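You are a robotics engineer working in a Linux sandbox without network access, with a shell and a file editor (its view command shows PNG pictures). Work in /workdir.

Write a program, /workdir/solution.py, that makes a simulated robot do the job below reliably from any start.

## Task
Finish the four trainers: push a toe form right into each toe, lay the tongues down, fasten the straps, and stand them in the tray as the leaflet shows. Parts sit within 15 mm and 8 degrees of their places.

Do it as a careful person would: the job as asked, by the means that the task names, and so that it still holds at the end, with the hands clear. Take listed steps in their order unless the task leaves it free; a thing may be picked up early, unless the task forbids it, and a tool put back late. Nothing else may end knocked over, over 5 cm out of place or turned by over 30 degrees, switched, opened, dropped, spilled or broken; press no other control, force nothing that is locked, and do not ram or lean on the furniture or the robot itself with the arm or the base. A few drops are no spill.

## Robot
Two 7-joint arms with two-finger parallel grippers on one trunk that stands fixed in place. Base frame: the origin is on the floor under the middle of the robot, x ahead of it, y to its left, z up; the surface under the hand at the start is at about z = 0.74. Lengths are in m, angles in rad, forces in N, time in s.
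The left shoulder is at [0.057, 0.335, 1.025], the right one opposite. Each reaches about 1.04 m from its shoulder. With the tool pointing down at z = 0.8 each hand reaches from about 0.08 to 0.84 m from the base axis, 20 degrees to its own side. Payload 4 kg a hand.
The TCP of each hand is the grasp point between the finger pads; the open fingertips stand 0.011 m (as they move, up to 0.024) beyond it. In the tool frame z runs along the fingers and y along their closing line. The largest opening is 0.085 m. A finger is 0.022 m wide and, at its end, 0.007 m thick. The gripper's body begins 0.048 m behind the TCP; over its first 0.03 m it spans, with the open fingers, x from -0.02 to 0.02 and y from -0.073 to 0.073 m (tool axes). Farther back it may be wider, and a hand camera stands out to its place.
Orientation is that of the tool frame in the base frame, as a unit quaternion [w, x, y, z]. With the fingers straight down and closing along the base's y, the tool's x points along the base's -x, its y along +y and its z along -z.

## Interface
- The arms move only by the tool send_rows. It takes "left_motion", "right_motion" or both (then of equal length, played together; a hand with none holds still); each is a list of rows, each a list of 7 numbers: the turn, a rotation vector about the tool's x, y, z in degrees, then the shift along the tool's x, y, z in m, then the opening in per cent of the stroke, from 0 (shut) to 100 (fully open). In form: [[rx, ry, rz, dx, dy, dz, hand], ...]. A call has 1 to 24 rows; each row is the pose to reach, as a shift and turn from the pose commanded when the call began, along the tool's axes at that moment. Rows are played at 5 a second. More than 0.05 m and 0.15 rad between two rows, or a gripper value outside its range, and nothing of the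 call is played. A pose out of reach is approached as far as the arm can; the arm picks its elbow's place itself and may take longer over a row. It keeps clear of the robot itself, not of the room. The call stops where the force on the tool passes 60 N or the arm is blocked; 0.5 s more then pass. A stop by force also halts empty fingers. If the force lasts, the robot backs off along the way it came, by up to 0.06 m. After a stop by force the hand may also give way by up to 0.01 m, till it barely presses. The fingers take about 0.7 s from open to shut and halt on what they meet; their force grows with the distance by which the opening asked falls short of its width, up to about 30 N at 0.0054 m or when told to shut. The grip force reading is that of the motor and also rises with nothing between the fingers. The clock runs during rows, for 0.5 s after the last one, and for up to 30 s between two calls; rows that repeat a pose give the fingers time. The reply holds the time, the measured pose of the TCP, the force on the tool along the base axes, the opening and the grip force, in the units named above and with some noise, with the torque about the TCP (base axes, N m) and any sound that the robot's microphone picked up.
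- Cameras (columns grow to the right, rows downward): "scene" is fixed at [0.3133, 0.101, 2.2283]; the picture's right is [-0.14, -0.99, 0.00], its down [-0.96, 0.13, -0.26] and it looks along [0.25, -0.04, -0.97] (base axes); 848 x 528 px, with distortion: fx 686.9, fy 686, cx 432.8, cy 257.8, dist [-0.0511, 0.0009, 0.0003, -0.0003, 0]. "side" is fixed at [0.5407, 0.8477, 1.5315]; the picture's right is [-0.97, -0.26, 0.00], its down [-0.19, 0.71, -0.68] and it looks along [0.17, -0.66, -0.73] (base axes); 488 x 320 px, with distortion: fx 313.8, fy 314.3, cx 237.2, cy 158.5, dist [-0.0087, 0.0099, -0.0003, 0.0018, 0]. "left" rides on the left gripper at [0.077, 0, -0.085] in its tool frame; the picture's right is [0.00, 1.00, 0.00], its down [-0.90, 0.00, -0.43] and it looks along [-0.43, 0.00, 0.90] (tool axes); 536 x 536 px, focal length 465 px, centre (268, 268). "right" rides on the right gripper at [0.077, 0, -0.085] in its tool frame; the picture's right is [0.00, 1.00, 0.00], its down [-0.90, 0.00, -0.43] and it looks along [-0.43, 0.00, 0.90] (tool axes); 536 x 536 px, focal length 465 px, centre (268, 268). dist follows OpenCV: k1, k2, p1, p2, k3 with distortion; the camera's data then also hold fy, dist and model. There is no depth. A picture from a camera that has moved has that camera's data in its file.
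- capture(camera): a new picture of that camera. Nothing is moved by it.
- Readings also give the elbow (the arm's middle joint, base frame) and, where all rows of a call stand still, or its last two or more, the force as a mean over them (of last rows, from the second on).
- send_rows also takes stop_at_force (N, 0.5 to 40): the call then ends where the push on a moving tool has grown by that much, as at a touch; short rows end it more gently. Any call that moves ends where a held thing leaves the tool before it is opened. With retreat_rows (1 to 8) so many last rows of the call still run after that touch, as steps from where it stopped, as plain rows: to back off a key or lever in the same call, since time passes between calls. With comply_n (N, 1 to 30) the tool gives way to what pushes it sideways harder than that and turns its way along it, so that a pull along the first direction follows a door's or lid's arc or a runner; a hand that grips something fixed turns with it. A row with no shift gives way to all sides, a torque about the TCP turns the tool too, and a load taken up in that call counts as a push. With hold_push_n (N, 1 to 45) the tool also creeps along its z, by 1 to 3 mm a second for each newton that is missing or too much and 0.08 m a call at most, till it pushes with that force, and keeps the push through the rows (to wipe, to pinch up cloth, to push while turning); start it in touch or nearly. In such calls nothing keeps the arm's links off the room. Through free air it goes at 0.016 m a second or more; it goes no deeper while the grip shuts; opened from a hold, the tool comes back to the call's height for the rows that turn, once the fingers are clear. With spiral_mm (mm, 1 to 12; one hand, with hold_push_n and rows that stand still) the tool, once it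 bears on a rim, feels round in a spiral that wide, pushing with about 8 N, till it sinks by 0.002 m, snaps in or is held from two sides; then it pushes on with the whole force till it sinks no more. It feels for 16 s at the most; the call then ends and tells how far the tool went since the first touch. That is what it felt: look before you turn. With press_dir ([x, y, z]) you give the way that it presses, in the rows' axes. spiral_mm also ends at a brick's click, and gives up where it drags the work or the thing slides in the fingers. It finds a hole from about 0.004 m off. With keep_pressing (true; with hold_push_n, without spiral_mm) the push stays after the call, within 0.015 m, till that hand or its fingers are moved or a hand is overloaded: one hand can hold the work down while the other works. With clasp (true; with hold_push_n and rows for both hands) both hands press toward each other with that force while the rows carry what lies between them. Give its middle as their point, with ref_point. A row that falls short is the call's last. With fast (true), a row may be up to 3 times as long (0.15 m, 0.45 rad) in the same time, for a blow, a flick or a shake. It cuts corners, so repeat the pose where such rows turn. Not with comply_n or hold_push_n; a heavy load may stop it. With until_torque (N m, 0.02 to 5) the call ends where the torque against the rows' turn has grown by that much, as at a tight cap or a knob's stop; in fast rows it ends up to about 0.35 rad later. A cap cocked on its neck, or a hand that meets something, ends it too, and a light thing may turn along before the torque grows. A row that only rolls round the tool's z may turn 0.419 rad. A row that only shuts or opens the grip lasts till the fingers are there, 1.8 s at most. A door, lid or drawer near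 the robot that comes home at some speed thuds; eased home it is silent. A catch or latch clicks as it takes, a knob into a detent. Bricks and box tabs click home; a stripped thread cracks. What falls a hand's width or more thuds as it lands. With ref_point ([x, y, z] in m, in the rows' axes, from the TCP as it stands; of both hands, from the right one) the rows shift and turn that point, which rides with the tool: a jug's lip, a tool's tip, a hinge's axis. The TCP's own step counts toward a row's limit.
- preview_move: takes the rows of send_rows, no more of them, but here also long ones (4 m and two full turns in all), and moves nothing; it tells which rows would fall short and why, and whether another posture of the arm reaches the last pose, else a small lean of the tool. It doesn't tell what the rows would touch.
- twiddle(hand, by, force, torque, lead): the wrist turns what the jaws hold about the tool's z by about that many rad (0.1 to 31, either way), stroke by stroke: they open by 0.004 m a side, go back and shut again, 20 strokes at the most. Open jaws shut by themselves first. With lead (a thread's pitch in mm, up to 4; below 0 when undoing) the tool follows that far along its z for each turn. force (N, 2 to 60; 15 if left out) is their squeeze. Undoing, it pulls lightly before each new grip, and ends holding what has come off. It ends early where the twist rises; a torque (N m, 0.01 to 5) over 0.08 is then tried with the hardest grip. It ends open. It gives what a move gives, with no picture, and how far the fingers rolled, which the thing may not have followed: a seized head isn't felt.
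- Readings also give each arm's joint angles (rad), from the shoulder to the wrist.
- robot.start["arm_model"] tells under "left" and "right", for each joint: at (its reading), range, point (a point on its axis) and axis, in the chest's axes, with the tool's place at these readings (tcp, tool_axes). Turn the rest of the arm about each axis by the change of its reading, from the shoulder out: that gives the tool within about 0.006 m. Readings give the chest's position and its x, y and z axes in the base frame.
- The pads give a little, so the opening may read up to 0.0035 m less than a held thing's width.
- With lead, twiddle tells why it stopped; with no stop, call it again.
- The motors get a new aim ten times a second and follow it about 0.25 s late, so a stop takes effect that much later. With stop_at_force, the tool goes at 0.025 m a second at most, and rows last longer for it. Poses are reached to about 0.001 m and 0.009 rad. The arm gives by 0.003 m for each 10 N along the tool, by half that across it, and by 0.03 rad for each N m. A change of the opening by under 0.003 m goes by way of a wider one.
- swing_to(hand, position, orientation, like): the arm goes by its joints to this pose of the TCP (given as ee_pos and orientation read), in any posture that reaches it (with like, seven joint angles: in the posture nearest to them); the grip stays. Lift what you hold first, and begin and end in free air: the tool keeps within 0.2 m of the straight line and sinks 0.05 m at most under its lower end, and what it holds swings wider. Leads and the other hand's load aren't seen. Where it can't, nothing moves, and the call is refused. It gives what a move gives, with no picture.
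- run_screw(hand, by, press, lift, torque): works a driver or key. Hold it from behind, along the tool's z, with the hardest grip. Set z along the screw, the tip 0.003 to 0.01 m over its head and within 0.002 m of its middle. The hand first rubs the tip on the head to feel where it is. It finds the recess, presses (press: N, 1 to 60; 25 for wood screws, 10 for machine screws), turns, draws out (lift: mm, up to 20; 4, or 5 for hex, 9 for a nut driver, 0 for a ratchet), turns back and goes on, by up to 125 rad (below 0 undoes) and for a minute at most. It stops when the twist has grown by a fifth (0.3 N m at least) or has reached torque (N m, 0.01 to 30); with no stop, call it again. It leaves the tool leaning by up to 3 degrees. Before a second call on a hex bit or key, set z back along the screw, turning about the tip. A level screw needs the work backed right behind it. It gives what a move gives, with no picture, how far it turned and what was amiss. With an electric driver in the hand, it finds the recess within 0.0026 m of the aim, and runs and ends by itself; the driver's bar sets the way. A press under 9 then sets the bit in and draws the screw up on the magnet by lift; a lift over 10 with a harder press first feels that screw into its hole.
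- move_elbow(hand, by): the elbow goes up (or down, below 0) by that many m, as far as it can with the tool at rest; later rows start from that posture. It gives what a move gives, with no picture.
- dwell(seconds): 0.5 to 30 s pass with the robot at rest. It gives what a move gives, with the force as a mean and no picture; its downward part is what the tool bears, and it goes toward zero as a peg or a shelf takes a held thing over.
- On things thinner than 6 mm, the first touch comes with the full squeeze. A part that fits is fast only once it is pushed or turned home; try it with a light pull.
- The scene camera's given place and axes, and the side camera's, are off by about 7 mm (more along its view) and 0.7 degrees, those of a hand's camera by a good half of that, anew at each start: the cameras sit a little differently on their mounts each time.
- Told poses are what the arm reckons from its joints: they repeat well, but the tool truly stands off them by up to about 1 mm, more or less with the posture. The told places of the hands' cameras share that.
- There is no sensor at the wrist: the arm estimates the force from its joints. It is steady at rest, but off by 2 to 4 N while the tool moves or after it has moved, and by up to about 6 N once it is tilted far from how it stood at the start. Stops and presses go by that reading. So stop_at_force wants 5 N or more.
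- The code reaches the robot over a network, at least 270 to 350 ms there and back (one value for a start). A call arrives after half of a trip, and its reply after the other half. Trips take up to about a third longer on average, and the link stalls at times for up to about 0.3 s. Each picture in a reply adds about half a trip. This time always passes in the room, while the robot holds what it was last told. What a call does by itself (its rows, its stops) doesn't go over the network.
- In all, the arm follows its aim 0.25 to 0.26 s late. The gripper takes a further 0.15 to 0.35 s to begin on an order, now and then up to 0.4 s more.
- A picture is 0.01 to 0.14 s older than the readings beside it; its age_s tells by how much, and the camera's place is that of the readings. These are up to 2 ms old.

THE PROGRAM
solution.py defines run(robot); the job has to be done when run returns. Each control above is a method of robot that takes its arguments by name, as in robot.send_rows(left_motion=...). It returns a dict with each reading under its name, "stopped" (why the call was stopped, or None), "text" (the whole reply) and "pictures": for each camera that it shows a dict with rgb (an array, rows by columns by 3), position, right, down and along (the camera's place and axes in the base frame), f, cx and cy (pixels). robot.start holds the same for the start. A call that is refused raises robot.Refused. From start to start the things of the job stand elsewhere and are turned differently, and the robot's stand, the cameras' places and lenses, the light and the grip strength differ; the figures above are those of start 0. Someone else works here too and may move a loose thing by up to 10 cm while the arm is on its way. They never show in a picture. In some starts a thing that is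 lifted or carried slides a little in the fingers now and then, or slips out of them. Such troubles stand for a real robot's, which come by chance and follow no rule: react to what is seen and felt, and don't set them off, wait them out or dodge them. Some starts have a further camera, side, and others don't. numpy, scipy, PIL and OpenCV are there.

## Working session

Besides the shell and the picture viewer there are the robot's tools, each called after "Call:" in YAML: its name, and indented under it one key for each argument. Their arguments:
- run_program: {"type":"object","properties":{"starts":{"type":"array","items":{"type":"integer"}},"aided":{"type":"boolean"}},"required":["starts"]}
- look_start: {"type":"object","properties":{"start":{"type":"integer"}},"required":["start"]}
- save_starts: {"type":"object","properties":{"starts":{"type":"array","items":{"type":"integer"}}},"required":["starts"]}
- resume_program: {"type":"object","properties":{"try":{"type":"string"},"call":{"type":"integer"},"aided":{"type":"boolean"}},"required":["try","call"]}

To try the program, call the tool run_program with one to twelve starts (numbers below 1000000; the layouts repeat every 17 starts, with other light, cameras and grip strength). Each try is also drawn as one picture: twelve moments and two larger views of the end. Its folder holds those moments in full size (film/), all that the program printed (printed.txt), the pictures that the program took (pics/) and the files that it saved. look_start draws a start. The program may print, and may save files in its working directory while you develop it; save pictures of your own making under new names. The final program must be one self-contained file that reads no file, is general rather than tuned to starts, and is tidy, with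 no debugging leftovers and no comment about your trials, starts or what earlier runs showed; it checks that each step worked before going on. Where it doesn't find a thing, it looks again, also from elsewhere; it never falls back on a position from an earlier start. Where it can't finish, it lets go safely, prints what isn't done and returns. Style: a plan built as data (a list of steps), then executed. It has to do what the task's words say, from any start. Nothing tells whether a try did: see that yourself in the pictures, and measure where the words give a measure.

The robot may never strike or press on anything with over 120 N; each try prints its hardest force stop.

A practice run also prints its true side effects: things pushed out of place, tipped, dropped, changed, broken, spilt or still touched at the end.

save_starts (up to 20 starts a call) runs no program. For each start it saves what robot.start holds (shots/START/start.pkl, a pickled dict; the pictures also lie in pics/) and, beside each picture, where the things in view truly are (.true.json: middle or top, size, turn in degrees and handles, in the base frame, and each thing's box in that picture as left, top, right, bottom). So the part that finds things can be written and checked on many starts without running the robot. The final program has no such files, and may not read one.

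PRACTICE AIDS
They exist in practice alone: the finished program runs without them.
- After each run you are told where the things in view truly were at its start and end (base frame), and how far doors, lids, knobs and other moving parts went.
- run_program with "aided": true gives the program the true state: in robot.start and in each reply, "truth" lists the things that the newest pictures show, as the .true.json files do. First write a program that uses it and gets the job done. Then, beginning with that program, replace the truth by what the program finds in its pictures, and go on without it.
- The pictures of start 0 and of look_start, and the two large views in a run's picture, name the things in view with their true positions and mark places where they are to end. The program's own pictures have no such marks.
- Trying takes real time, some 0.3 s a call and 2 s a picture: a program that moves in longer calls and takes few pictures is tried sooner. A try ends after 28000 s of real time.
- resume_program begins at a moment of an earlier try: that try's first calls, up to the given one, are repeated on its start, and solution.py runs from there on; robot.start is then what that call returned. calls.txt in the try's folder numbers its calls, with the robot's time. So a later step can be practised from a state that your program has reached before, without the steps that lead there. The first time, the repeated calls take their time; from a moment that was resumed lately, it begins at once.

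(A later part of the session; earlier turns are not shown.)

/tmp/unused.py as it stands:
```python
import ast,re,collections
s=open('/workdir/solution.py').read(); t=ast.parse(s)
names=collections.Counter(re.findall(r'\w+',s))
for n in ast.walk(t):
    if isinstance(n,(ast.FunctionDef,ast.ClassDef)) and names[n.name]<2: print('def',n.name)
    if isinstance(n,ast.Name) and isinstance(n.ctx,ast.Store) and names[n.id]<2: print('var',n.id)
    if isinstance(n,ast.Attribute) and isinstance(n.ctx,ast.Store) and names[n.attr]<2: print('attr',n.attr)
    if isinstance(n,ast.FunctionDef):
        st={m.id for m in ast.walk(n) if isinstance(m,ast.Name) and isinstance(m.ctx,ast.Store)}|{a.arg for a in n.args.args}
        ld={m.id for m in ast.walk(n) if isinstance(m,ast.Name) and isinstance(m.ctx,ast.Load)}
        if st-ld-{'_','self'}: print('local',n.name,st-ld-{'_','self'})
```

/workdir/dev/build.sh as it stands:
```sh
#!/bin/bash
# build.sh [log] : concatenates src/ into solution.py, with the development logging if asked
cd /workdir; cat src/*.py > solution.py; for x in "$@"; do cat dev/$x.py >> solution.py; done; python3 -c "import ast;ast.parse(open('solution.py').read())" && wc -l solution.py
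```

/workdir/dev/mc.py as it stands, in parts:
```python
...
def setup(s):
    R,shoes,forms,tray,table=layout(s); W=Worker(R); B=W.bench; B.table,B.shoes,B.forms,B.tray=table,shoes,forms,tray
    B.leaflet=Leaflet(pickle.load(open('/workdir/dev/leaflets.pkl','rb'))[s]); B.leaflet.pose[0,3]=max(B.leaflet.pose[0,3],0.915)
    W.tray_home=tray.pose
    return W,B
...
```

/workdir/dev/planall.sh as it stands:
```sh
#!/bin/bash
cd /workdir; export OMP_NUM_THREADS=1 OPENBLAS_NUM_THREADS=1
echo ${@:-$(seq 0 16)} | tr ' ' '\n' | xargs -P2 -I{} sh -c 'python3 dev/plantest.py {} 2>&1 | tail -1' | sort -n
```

```bash
cd /workdir; cat src/1_geometry.py src/4_arms.py
```

```text
"""Finish four trainers: toe forms in, tongues down, straps fastened, then into the tray.

The hand cameras find the things by fitting their known shapes to the pictures. Each motion is
chosen from a family of tool poses that is checked for reach and for room, and each step of the
plan is checked by sight before the next one begins.

Poses are 4x4 matrices in metres, angles are in degrees. A thing's own frame has its origin under
its middle, x toward its toe or nose and z up; shapes are given in that frame in millimetres.
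"""
import heapq
import itertools
import math
from collections import Counter
from contextlib import suppress
from dataclasses import dataclass, replace
from functools import lru_cache, partial

import cv2
import numpy as np
from scipy.optimize import least_squares
from scipy.spatial import cKDTree
from scipy.spatial.transform import Rotation

HANDS = ("left", "right")
TABLE_Z = 0.74
FULL_GAP = 0.085


class Setback(Exception):
    """Something did not work; the step it belongs to may be tried again."""


class DeadEnd(Setback):
    """Something that trying again will not change."""


# ---------------------------------------------------------------------------------- geometry

def mm(*values):
    return np.array(values, float) / 1000


def turn(axis, degrees):
    c, s = math.cos(math.radians(degrees)), math.sin(math.radians(degrees))
    i, j = {"x": (1, 2), "y": (2, 0), "z": (0, 1)}[axis]
    matrix = np.eye(3)
    matrix[i, i], matrix[i, j], matrix[j, i], matrix[j, j] = c, -s, s, c
    return matrix


def pose(position=(0, 0, 0), rotation=None):
    matrix = np.eye(4)
    matrix[:3, 3] = position
    if rotation is not None:
        matrix[:3, :3] = rotation
    return matrix


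def level(x, y, yaw, z=0.0):
    return pose((x, y, z), turn("z", yaw))


def heading(frame):
    return math.degrees(math.atan2(frame[1, 0], frame[0, 0]))


def wrapped(degrees):
    return (degrees + 180) % 360 - 180


def inverse(frame):
    return pose(-frame[:3, :3].T @ frame[:3, 3], frame[:3, :3].T)


def carry(frame, points):
    return np.asarray(points) @ frame[:3, :3].T + frame[:3, 3]


def shifted(frame, x=0.0, y=0.0, z=0.0):
    return pose((x, y, z)) @ frame


def apart(a, b):
    """Level distance and difference of heading between two poses."""
    return math.dist(a[:2, 3], b[:2, 3]), abs(wrapped(heading(a) - heading(b)))


def aim(yaw=0.0, pitch=0.0, roll=0.0, spin=0.0):
    """Tool rotation: fingers down and camera ahead, then leaning ahead and to the left."""
    lean = turn("z", yaw) @ turn("x", roll) @ turn("y", -pitch)
    return lean @ turn("z", spin) @ np.diag([1.0, -1.0, -1.0])


def subdivided(start, goals, step, degrees=7.5):
    """Poses after start that lead through the goals in steps no larger than those given."""
    poses = []
    for goal in goals:
        shift = goal[:3, 3] - start[:3, 3]
        twist = Rotation.from_matrix(start[:3, :3].T @ goal[:3, :3]).as_rotvec()
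        count = max(1, math.ceil(np.linalg.norm(shift) / step),
                    math.ceil(math.degrees(np.linalg.norm(twist)) / degrees))
        shares = np.arange(1, count + 1)[:, None] / count
        turns = Rotation.from_rotvec(shares * twist).as_matrix()
        poses += [pose(start[:3, 3] + share * shift, start[:3, :3] @ part)
                  for share, part in zip(shares, turns)]
        start = goal
    return poses


def ring(half, z=None):
    """Closed outline in metres from its left half in millimetres."""
    left = np.array([row if z is None else (*row, z) for row in half], float) / 1000
    return np.vstack([left, left[::-1] * (1, -1, 1)])


def resampled(line, count):
    run = np.r_[0, np.cumsum(np.linalg.norm(np.diff(line, axis=0), axis=1))]
    marks = np.linspace(0, run[-1], count)
    return np.column_stack([np.interp(marks, run, column) for column in line.T])


def skin(*lines, spacing=0.008):
    """Points on the surface that spans the given lines."""
    length = max(np.linalg.norm(np.diff(line, axis=0), axis=1).sum() for line in lines)
    lines = [resampled(line, math.ceil(length / spacing) + 1) for line in lines]
    points = [lines[0]]
    for lower, upper in zip(lines, lines[1:]):
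        points += [np.linspace(a, b, math.ceil(math.dist(a, b) / spacing) + 1)[1:]
                   for a, b in zip(lower, upper)]
    return np.vstack(points)


def lattice(xs, ys, z):
    """A level grid of points in metres from its marks in millimetres."""
    return np.stack(np.meshgrid(xs, ys, z, indexing="ij"), -1)[:, :, 0] / 1000


def corners(boxes):
    """Corner points of boxes given as rows (x0, x1, y0, y1, z0, z1)."""
    picks = list(itertools.product((0, 1), (2, 3), (4, 5)))
    return np.asarray(boxes)[:, picks]


def ramp(value, low, high):
    return np.clip((value - low) / (high - low), 0, 1)


# -------------------------------------------------------------------------------------- arms

REST_OFFSET = np.array([0.38, 0, 0.07])  # of an idle hand from its shoulder


class Arm:
    """Kinematics of one arm. Joint angles are in radians, a row for each of several postures."""

    def __init__(self, start, side):
        model = start["arm_model"][side]
        chest = pose(start["chest position"], np.array(start["chest axes"]).T)
        self.at, (self.low, self.high) = np.array(model["at"]), np.array(model["range"]).T
        self.points = carry(chest, model["point"])
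        self.axes = np.array(model["axis"]) @ chest[:3, :3].T
        self.axes /= np.linalg.norm(self.axes, axis=1, keepdims=True)
        self.tool = chest @ pose(model["tcp"], np.array(model["tool_axes"]).T)
        self.screws = np.zeros((7, 4, 4))
        self.screws[:, :3, :3] = np.cross(np.eye(3), self.axes[:, None])
        self.screws[:, :3, 3] = np.cross(self.points, self.axes)
        (self.upright,), (joints,), (axes,) = self.forward(np.zeros((1, 7)))
        self.senses = np.sign(axes[range(7), [2, 1, 2, 1, 2, 1, 2]])
        self.shoulder = np.r_[joints[0, :2], joints[1, 2]]
        self.upper, self.fore, self.wrist = np.diff([*joints[[1, 3, 5], 2], self.upright[2, 3]])
        self.reach = self.upper + self.fore - 0.007

    def forward(self, angles):
        change = (angles - self.at)[..., None, None]
        links = (np.eye(4) + np.sin(change) * self.screws
                 + (1 - np.cos(change)) * (self.screws @ self.screws))
        frames = np.stack(list(itertools.accumulate(links.swapaxes(0, 1), np.matmul)), 1)
        joints = (frames[..., :3, :3] @ self.points[..., None])[..., 0] + frames[..., :3, 3]
        axes = (frames[..., :3, :3] @ self.axes[..., None])[..., 0]
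        return frames[:, -1] @ self.tool, joints, axes

    def toward(self, angles, goal, rounds):
        """Least change of the joints that brings the tool to a pose, and what is still amiss."""
        for _ in range(rounds):
            tool, joints, axes = self.forward(angles)
            error = np.hstack([goal[:3, 3] - tool[:, :3, 3],
                               0.15 * np.cross(tool[:, :3, :3], goal[None, :3, :3], axis=1).sum(2)])
            slopes = np.dstack([np.cross(axes, tool[:, None, :3, 3] - joints), 0.3 * axes])
            gram = slopes.swapaxes(1, 2) @ slopes + 5e-5 * np.eye(6)
            change = (slopes @ np.linalg.solve(gram, error[..., None]))[..., 0]
            change /= np.maximum(1, np.abs(change).max(1, keepdims=True) / 0.2)
            angles = np.clip(angles + change, self.low, self.high)
        return angles, np.linalg.norm(error, axis=1)

    def wrist_offset(self, tool):
        return tool[:3, 3] - self.wrist * tool[:3, 2] - self.shoulder

    def reaches(self, tool):
        return 0.30 < np.linalg.norm(self.wrist_offset(tool)) <= self.reach

    def drawn_in(self, tool, spare=0.002):
        """The pose, moved level toward the shoulder if it is out of reach."""
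        offset = self.wrist_offset(tool)
        most = math.sqrt(max((self.reach - spare) ** 2 - offset[2] ** 2, 0))
        return shifted(tool, *offset[:2] * min(0, most / np.linalg.norm(offset[:2]) - 1))

    def bearing(self, place):
        return math.degrees(math.atan2(place[1] - self.shoulder[1], place[0] - self.shoulder[0]))

    def postures(self, tool):
        """Postures for a pose, with the elbow swung to several places and the wrist either way."""
        offset = self.wrist_offset(tool)
        distance = np.linalg.norm(offset)
        ahead = offset / distance
        aside = np.cross((0, 0, 1), ahead) / np.linalg.norm(ahead[:2])
        along = (self.upper ** 2 - self.fore ** 2 + distance ** 2) / (2 * distance)
        out = math.sqrt(max(self.upper ** 2 - along ** 2, 1e-4))

        def point_at(frame, direction, sign=None):
            x, y, z = frame.T @ direction
            sign = sign or math.copysign(1, x)
            twist, bend = math.atan2(sign * y, sign * x), sign * math.atan2(math.hypot(x, y), z)
            return [twist, bend], frame @ Rotation.from_euler("ZY", (twist, bend)).as_matrix()

        seeds = []
        for swing, sign in itertools.product(np.radians([0, 12, -12, 25, -25, 45, -45]), (1, -1)):
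            elbow = along * ahead + out * (math.cos(swing) * np.cross(ahead, aside)
                                           + math.sin(swing) * aside)
            shoulder_angles, frame = point_at(np.eye(3), elbow)
            elbow_angles, frame = point_at(frame, offset - elbow, 1)
            wrist_angles, frame = point_at(frame, tool[:3, 2], sign)
            spin = math.radians(heading(frame.T @ tool[:3, :3] @ self.upright[:3, :3].T))
            seeds.append(self.senses * (shoulder_angles + elbow_angles + wrist_angles + [spin]))
        angles, error = self.toward(np.clip(seeds, self.low, self.high), tool, 8)
        return angles[error < 0.0005]

    def stages(self, angles, posture):
        """Postures that split a swing into parts so straight that the arm makes no detour."""
        for count in range(1, 7):
            stops = np.linspace(angles, posture, count + 1)
            tools = self.forward(np.linspace(stops[:-1], stops[1:], 9).reshape(-1, 7))[0]
            places = tools[:, :3, 3].reshape(9, count, 3)
            stray = np.linalg.norm(places - np.linspace(places[0], places[-1], 9), axis=2)
            sag = places[[0, -1], :, 2].min(0) - places[..., 2]
            if stray.max() < 0.15 and sag.max() < 0.03:
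                break
        return stops[1:]

    def follow(self, angles, path):
        """Joint angles (posture, step, joint) along a path, for the postures that keep to it."""
        trail, worst = [angles], np.zeros(len(angles))
        for goal in path:
            angles, error = self.toward(angles, goal, 4)
            trail.append(angles)
            worst = np.maximum(worst, error)
        return np.stack(trail, 1)[worst < 0.001]


class Hand:
    """One arm with its gripper and camera, as the robot's controls drive them."""

    def __init__(self, robot, side):
        self.robot, self.side, self.arm = robot, side, Arm(robot.start, side)
        self.mount = CAMERA_MOUNT
        self.rest = pose(self.arm.shoulder + REST_OFFSET, aim(pitch=10))
        self.load = self.grip = None  # the held thing, posed in the tool frame, and how it is held
        self.trail = []  # the poses passed since the fingers last took hold
        self.stop_reason = None
        self.read(robot.start)
        self.asked_pose, self.asked_gap = self.pose, self.gap

    def read(self, reply):
        w, x, y, z = reply[f"{self.side}_orientation"]
        self.pose = pose(reply[f"{self.side}_ee_pos"], Rotation.from_quat((x, y, z, w)).as_matrix())
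        self.gap = float(np.clip(reply[f"{self.side}_finger_gap"], 0, FULL_GAP))
        self.angles = np.array(reply[f"{self.side}_joint angles"])

    def move(self, goals, step=0.03, touch=None):
        """Go through the poses. False if the tool was stopped, as by a touch of that force."""
        path = subdivided(self.asked_pose, goals, step, min(7.5, 600 * step))
        options = {"stop_at_force": touch} if touch else {}
        while path:
            part, path = path[:24], path[24:]
            rows = [np.r_[Rotation.from_matrix(change[:3, :3]).as_rotvec(degrees=True),
                          change[:3, 3], 100 * self.asked_gap / FULL_GAP].tolist()
                    for change in inverse(self.asked_pose) @ np.array(part)]
            try:
                reply = self.robot.send_rows(**{f"{self.side}_motion": rows}, **options)
            except self.robot.Refused as refusal:
                self.stop_reason = str(refusal)
                return False
            self.read(reply)
            if not reply["stopped"] and "out of reach" not in reply["text"]:
                self.asked_pose = part[-1]
                self.trail += part
                continue
            distances = [math.dist(self.pose[:3, 3], tool[:3, 3]) for tool in part]
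            self.asked_pose, self.stop_reason = self.pose, str(reply["stopped"] or "out of reach")
            self.trail += part[:np.argmin(distances)]
            if "left the tool" in self.stop_reason and not self.load:
                path = subdivided(self.pose, part[np.argmin(distances):] + path, step)
            elif reply["stopped"] or distances[-1] > 0.003:
                return False
        return True

    def must_move(self, goals, step=0.03, touch=None):
        if not self.move(goals, step, touch):
            raise Setback(f"the {self.side} hand did not arrive: {self.stop_reason}")

    def set_gap(self, gap, halt=0.0):
        """Ask for an opening and wait for the fingers to get there, or to the width of a halt."""
        gap = min(gap, FULL_GAP)
        if abs(gap - self.asked_gap) > 0.001:
            self.asked_gap = gap
            self.move([self.asked_pose] * 2)
            if abs(self.gap - max(gap, halt)) > 0.004:
                self.move([self.asked_pose] * 3)

    def swing(self, goal, posture):
        """Turn the joints evenly to a posture. False if the arm did not get there."""
        stages = self.arm.stages(self.angles, posture)
        for tool, angles in zip([*self.arm.forward(stages)[0][:-1], goal], stages):
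            x, y, z, w = Rotation.from_matrix(tool[:3, :3]).as_quat().tolist()
            try:
                reply = self.robot.swing_to(hand=self.side, position=tool[:3, 3].tolist(),
                                            orientation=[w, x, y, z], like=angles.tolist())
            except self.robot.Refused:
                return False
            self.read(reply)
            self.asked_pose = self.pose if reply["stopped"] else tool
            if reply["stopped"]:
                return False
        return True

    def capture(self):
        return self.robot.capture(camera=self.side)["pictures"][self.side]

    def picture(self):
        return Picture(self.capture(), self.mount, self.gap)

    def take(self, thing, grip):
        self.set_gap(grip.width - grip.squeeze, grip.width)
        self.load, self.grip = replace(thing, pose=inverse(grip.tool)), grip
        self.trail = [self.asked_pose]

    def feels_something(self):
        return self.gap > self.asked_gap + 0.0008

    def feel_hold(self):
        if not self.feels_something() or abs(self.gap - self.grip.width) > self.grip.leeway:
            raise Setback(f"the {self.side} hand has no proper hold")

    def held(self):
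        """The held thing where it is now, in a list that is empty if there is none."""
        return [replace(self.load, pose=self.pose @ self.load.pose)] if self.load else []
```

```bash
cd /workdir; sed -i 's/B.table,B.shoes,B.forms,B.tray=table,shoes,forms,tray$/&; W.tray_home=tray.pose/' dev/far.py dev/plantest.py; cd dev; time python3 mc.py base 100 26,30,48 2>&1 | cut -c1-250; cd ..; time dev/planall.sh | cut -c1-160; dev/build.sh; awk 'length>100' solution.py; python3 /tmp/unused.py
```

```text
26 9 form (0.799,0.032,0.740,-70) False 40 N(2,-36,-8)!T40 found no way to get  16
30 13 form (0.864,0.091,0.740,-23) True 40 N(-1,28,-14)!T40 G1.0 6
48 14 form (0.767,0.299,0.740,29) True 40 Ml1.1[73,40,h8] N(0,-23,-14)!T40 G0.0 9
base 3 fail 1 tray>8 3 max 40 nudges 3 shoe moves 1 cpu 31
0 Il8.3[15r h185] | Nr1.8(0,-3,-90) Nr1.0(54,+39,+33) Dr21.8[g0.8 17r h57] Dl9.1[g0.0 20r h41] Ir7.8[23r h198] | Dl12.4[g0.2 21r h57] Il6.8[17r h198] | Nr0.9(54
1 Ml1.5[73,40,h8] Dl12.9[g1.2 17r h73] Il6.8[21r h150] | Ir6.3[19r h203] | Nr0.6(-18,-17,+5) Nr2.2(0,-15,-48) Nr3.4(0,-28,-86) Dr9.6[g0.6 14r h73] Ir6.6[15r h19
2 Ir6.4[18r h203] | Dl10.9[g0.4 20r h73] Il7.6[24r h198] | Nr3.8(-40,+65,-36) Ir5.8[17r h203] | Nl1.0(-42,+34,-21) Dl18.6[g0.4 12r h57] Dl9.1[g0.0 20r h41] Il6.
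3 Dl22.3[g1.2 18r h57] Dl10.5[g0.0 28r h41] Il7.1[20r h173] | Dr16.8[g1.2 21r h73] Ir9.1[23r h182] | Nl0.5(30,-24,-17) Il5.6[17r h187] | Nr0.5(-18,-17,+6) Ir7.1
4 Dl14.9[g1.7 21r h105] Il6.7[21r h138] | Nr0.8(-30,-26,+14) Dr9.4[g0.4 15r h57] Ir7.3[20r h182] | Nr1.4(0,-15,+26) Dr25.1[g2.2 19r h57] Dr10.3[g0.4 20r h41] Ir
5 Nr0.4(-30,-26,+14) Dr9.3[g0.4 11r h57] Ir6.1[17r h150] | Il6.3[18r h203] | Nr0.7(0,-59,+38) Dr17.1[g2.0 20r h137] Ir7.6[16r h198] | Nl0.6(18,-17,-6) Nl1.9(0,-
6 Ml1.5[73,25,h8] Nl2.0(-42,+35,-21) Dl22.7[g1.2 18r h73] Dl10.9[g0.0 20r h41] Il9.7[21r h182] | Ir8.7[16r h185] | Nr3.5(-54,-37,+35) Ir6.3[17r h203] | Nl1.9(0,
7 Ir6.8[18r h201] | Dl16.4[g1.7 18r h121] Il7.9[20r h198] | Nr0.7(18,+13,+12) Dr22.0[g0.8 18r h57] Dl9.0[g0.0 20r h41] Ir9.1[16r h214] | Nl2.9(-42,+35,-20) Dl20
8 Dl20.4[g0.4 18r h57] Dl11.5[g0.0 26r h41] Il6.2[22r h138] | Ir5.5[16r h203] | Nl1.9(46,-63,-23) Il6.5[17r h187] | Nr1.3(-18,-17,+6) Nr2.3(0,-31,-85) Dr12.0[g0
9 Dl17.7[g0.9 23r h73] Il6.5[24r h150] | Nr0.4(54,+39,+33) Dl17.5[g1.8 19r h57] Ir8.3[21r h185] | Nl0.3(30,-27,-10) Il7.1[17r h201] | Nr0.7(42,+36,+18) Dr21.3[g
10 Ml2.1[73,25,h8] Dl21.7[g0.8 19r h73] Dl10.8[g0.0 26r h41] Il6.2[20r h138] | Dr22.4[g0.8 18r h73] Dl10.7[g0.0 24r h41] Ir8.2[23r h198] | Nr0.6(-30,-27,+10) Dr
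11 Nr0.4(42,+29,+27) Dr19.7[g0.4 12r h57] Dl9.2[g0.0 20r h41] Ir6.8[19r h172] | Dl12.0[g2.0 12r h57] Il7.8[19r h182] | Nr0.6(30,-27,-11) Ir5.6[18r h203] | Nl0.7
12 Mr6.5[8,60,h0] Nr0.6(42,-33,-23) Ir6.3[16r h201] | Dl16.3[g0.4 24r h73] Il7.3[21r h166] | Nr0.4(30,-28,-9) Dr10.2[g0.2 19r h73] Ir6.5[19r h198] | Nl1.2(30,-2
13 Dl21.1[g0.4 19r h73] Dl10.9[g0.0 28r h41] Il8.8[22r h182] | Dr21.7[g0.8 15r h73] Dl13.7[g0.2 24r h41] Ir8.4[24r h182] | Nr3.5(-22,-31,+28) Dr16.9[g1.8 20r h1
14 Dl16.7[g2.4 16r h57] Il7.5[22r h182] | Mr2.8[73,30,h8] Nr4.3(-26,+33,-20) Ir5.1[17r h203] | Nl1.8(30,+9,+28) Dl22.2[g0.8 23r h121] Dl9.3[g0.0 24r h41] Il6.1[
15 Mr3.8[73,30,h8] Ir5.5[17r h187] | Dl16.0[g0.9 24r h89] Il7.9[17r h143] | Dl21.3[g0.8 22r h57] Dr9.6[g0.0 22r h41] Il8.9[17r h229] | Ir5.2[17r h203] | 21s
16 Nl1.0(18,-4,-17) Il6.9[16r h187] | Nr2.0(-30,-21,+20) Ir7.5[18r h201] | Nr7.3(-46,-6,+67) Dr22.0[g0.8 21r h57] Dl9.6[g0.0 24r h41] Ir8.3[17r h198] | Nl0.5(-4
2461 solution.py
real	0m18.133s
user	0m32.960s
sys	0m0.219s

real	3m49.116s
user	7m15.571s
sys	0m1.533s
```

```bash
cd /workdir; cp -r src src_v16; cp solution.py solution_v16.py; tail -22 solution.py; for s in $(seq 199 215); do echo -n "$s:$((s%17)) "; done
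```

```text
            print(f"{step.words}: {setback}")
            worker.recover()
            if isinstance(setback, DeadEnd):
                break
    return False


def run(robot):
    worker = Worker(robot)
    try:
        worker.survey()
        stuck_at = {}
        for step in make_plan(worker):
            if stuck_at.setdefault(step.shoe, step) is step and carry_out(worker, step):
                del stuck_at[step.shoe]
        for step in stuck_at.values():
            print(f"not done: {step.words}, and what comes after it for that trainer")
    except Setback as setback:
        print(f"not done: the whole job, since {setback}")
    for hand in worker.hands:
        with suppress(Setback):
            worker.retire(hand)
199:12 200:13 201:14 202:15 203:16 204:0 205:1 206:2 207:3 208:4 209:5 210:6 211:7 212:8 213:9 214:10 215:11 
```

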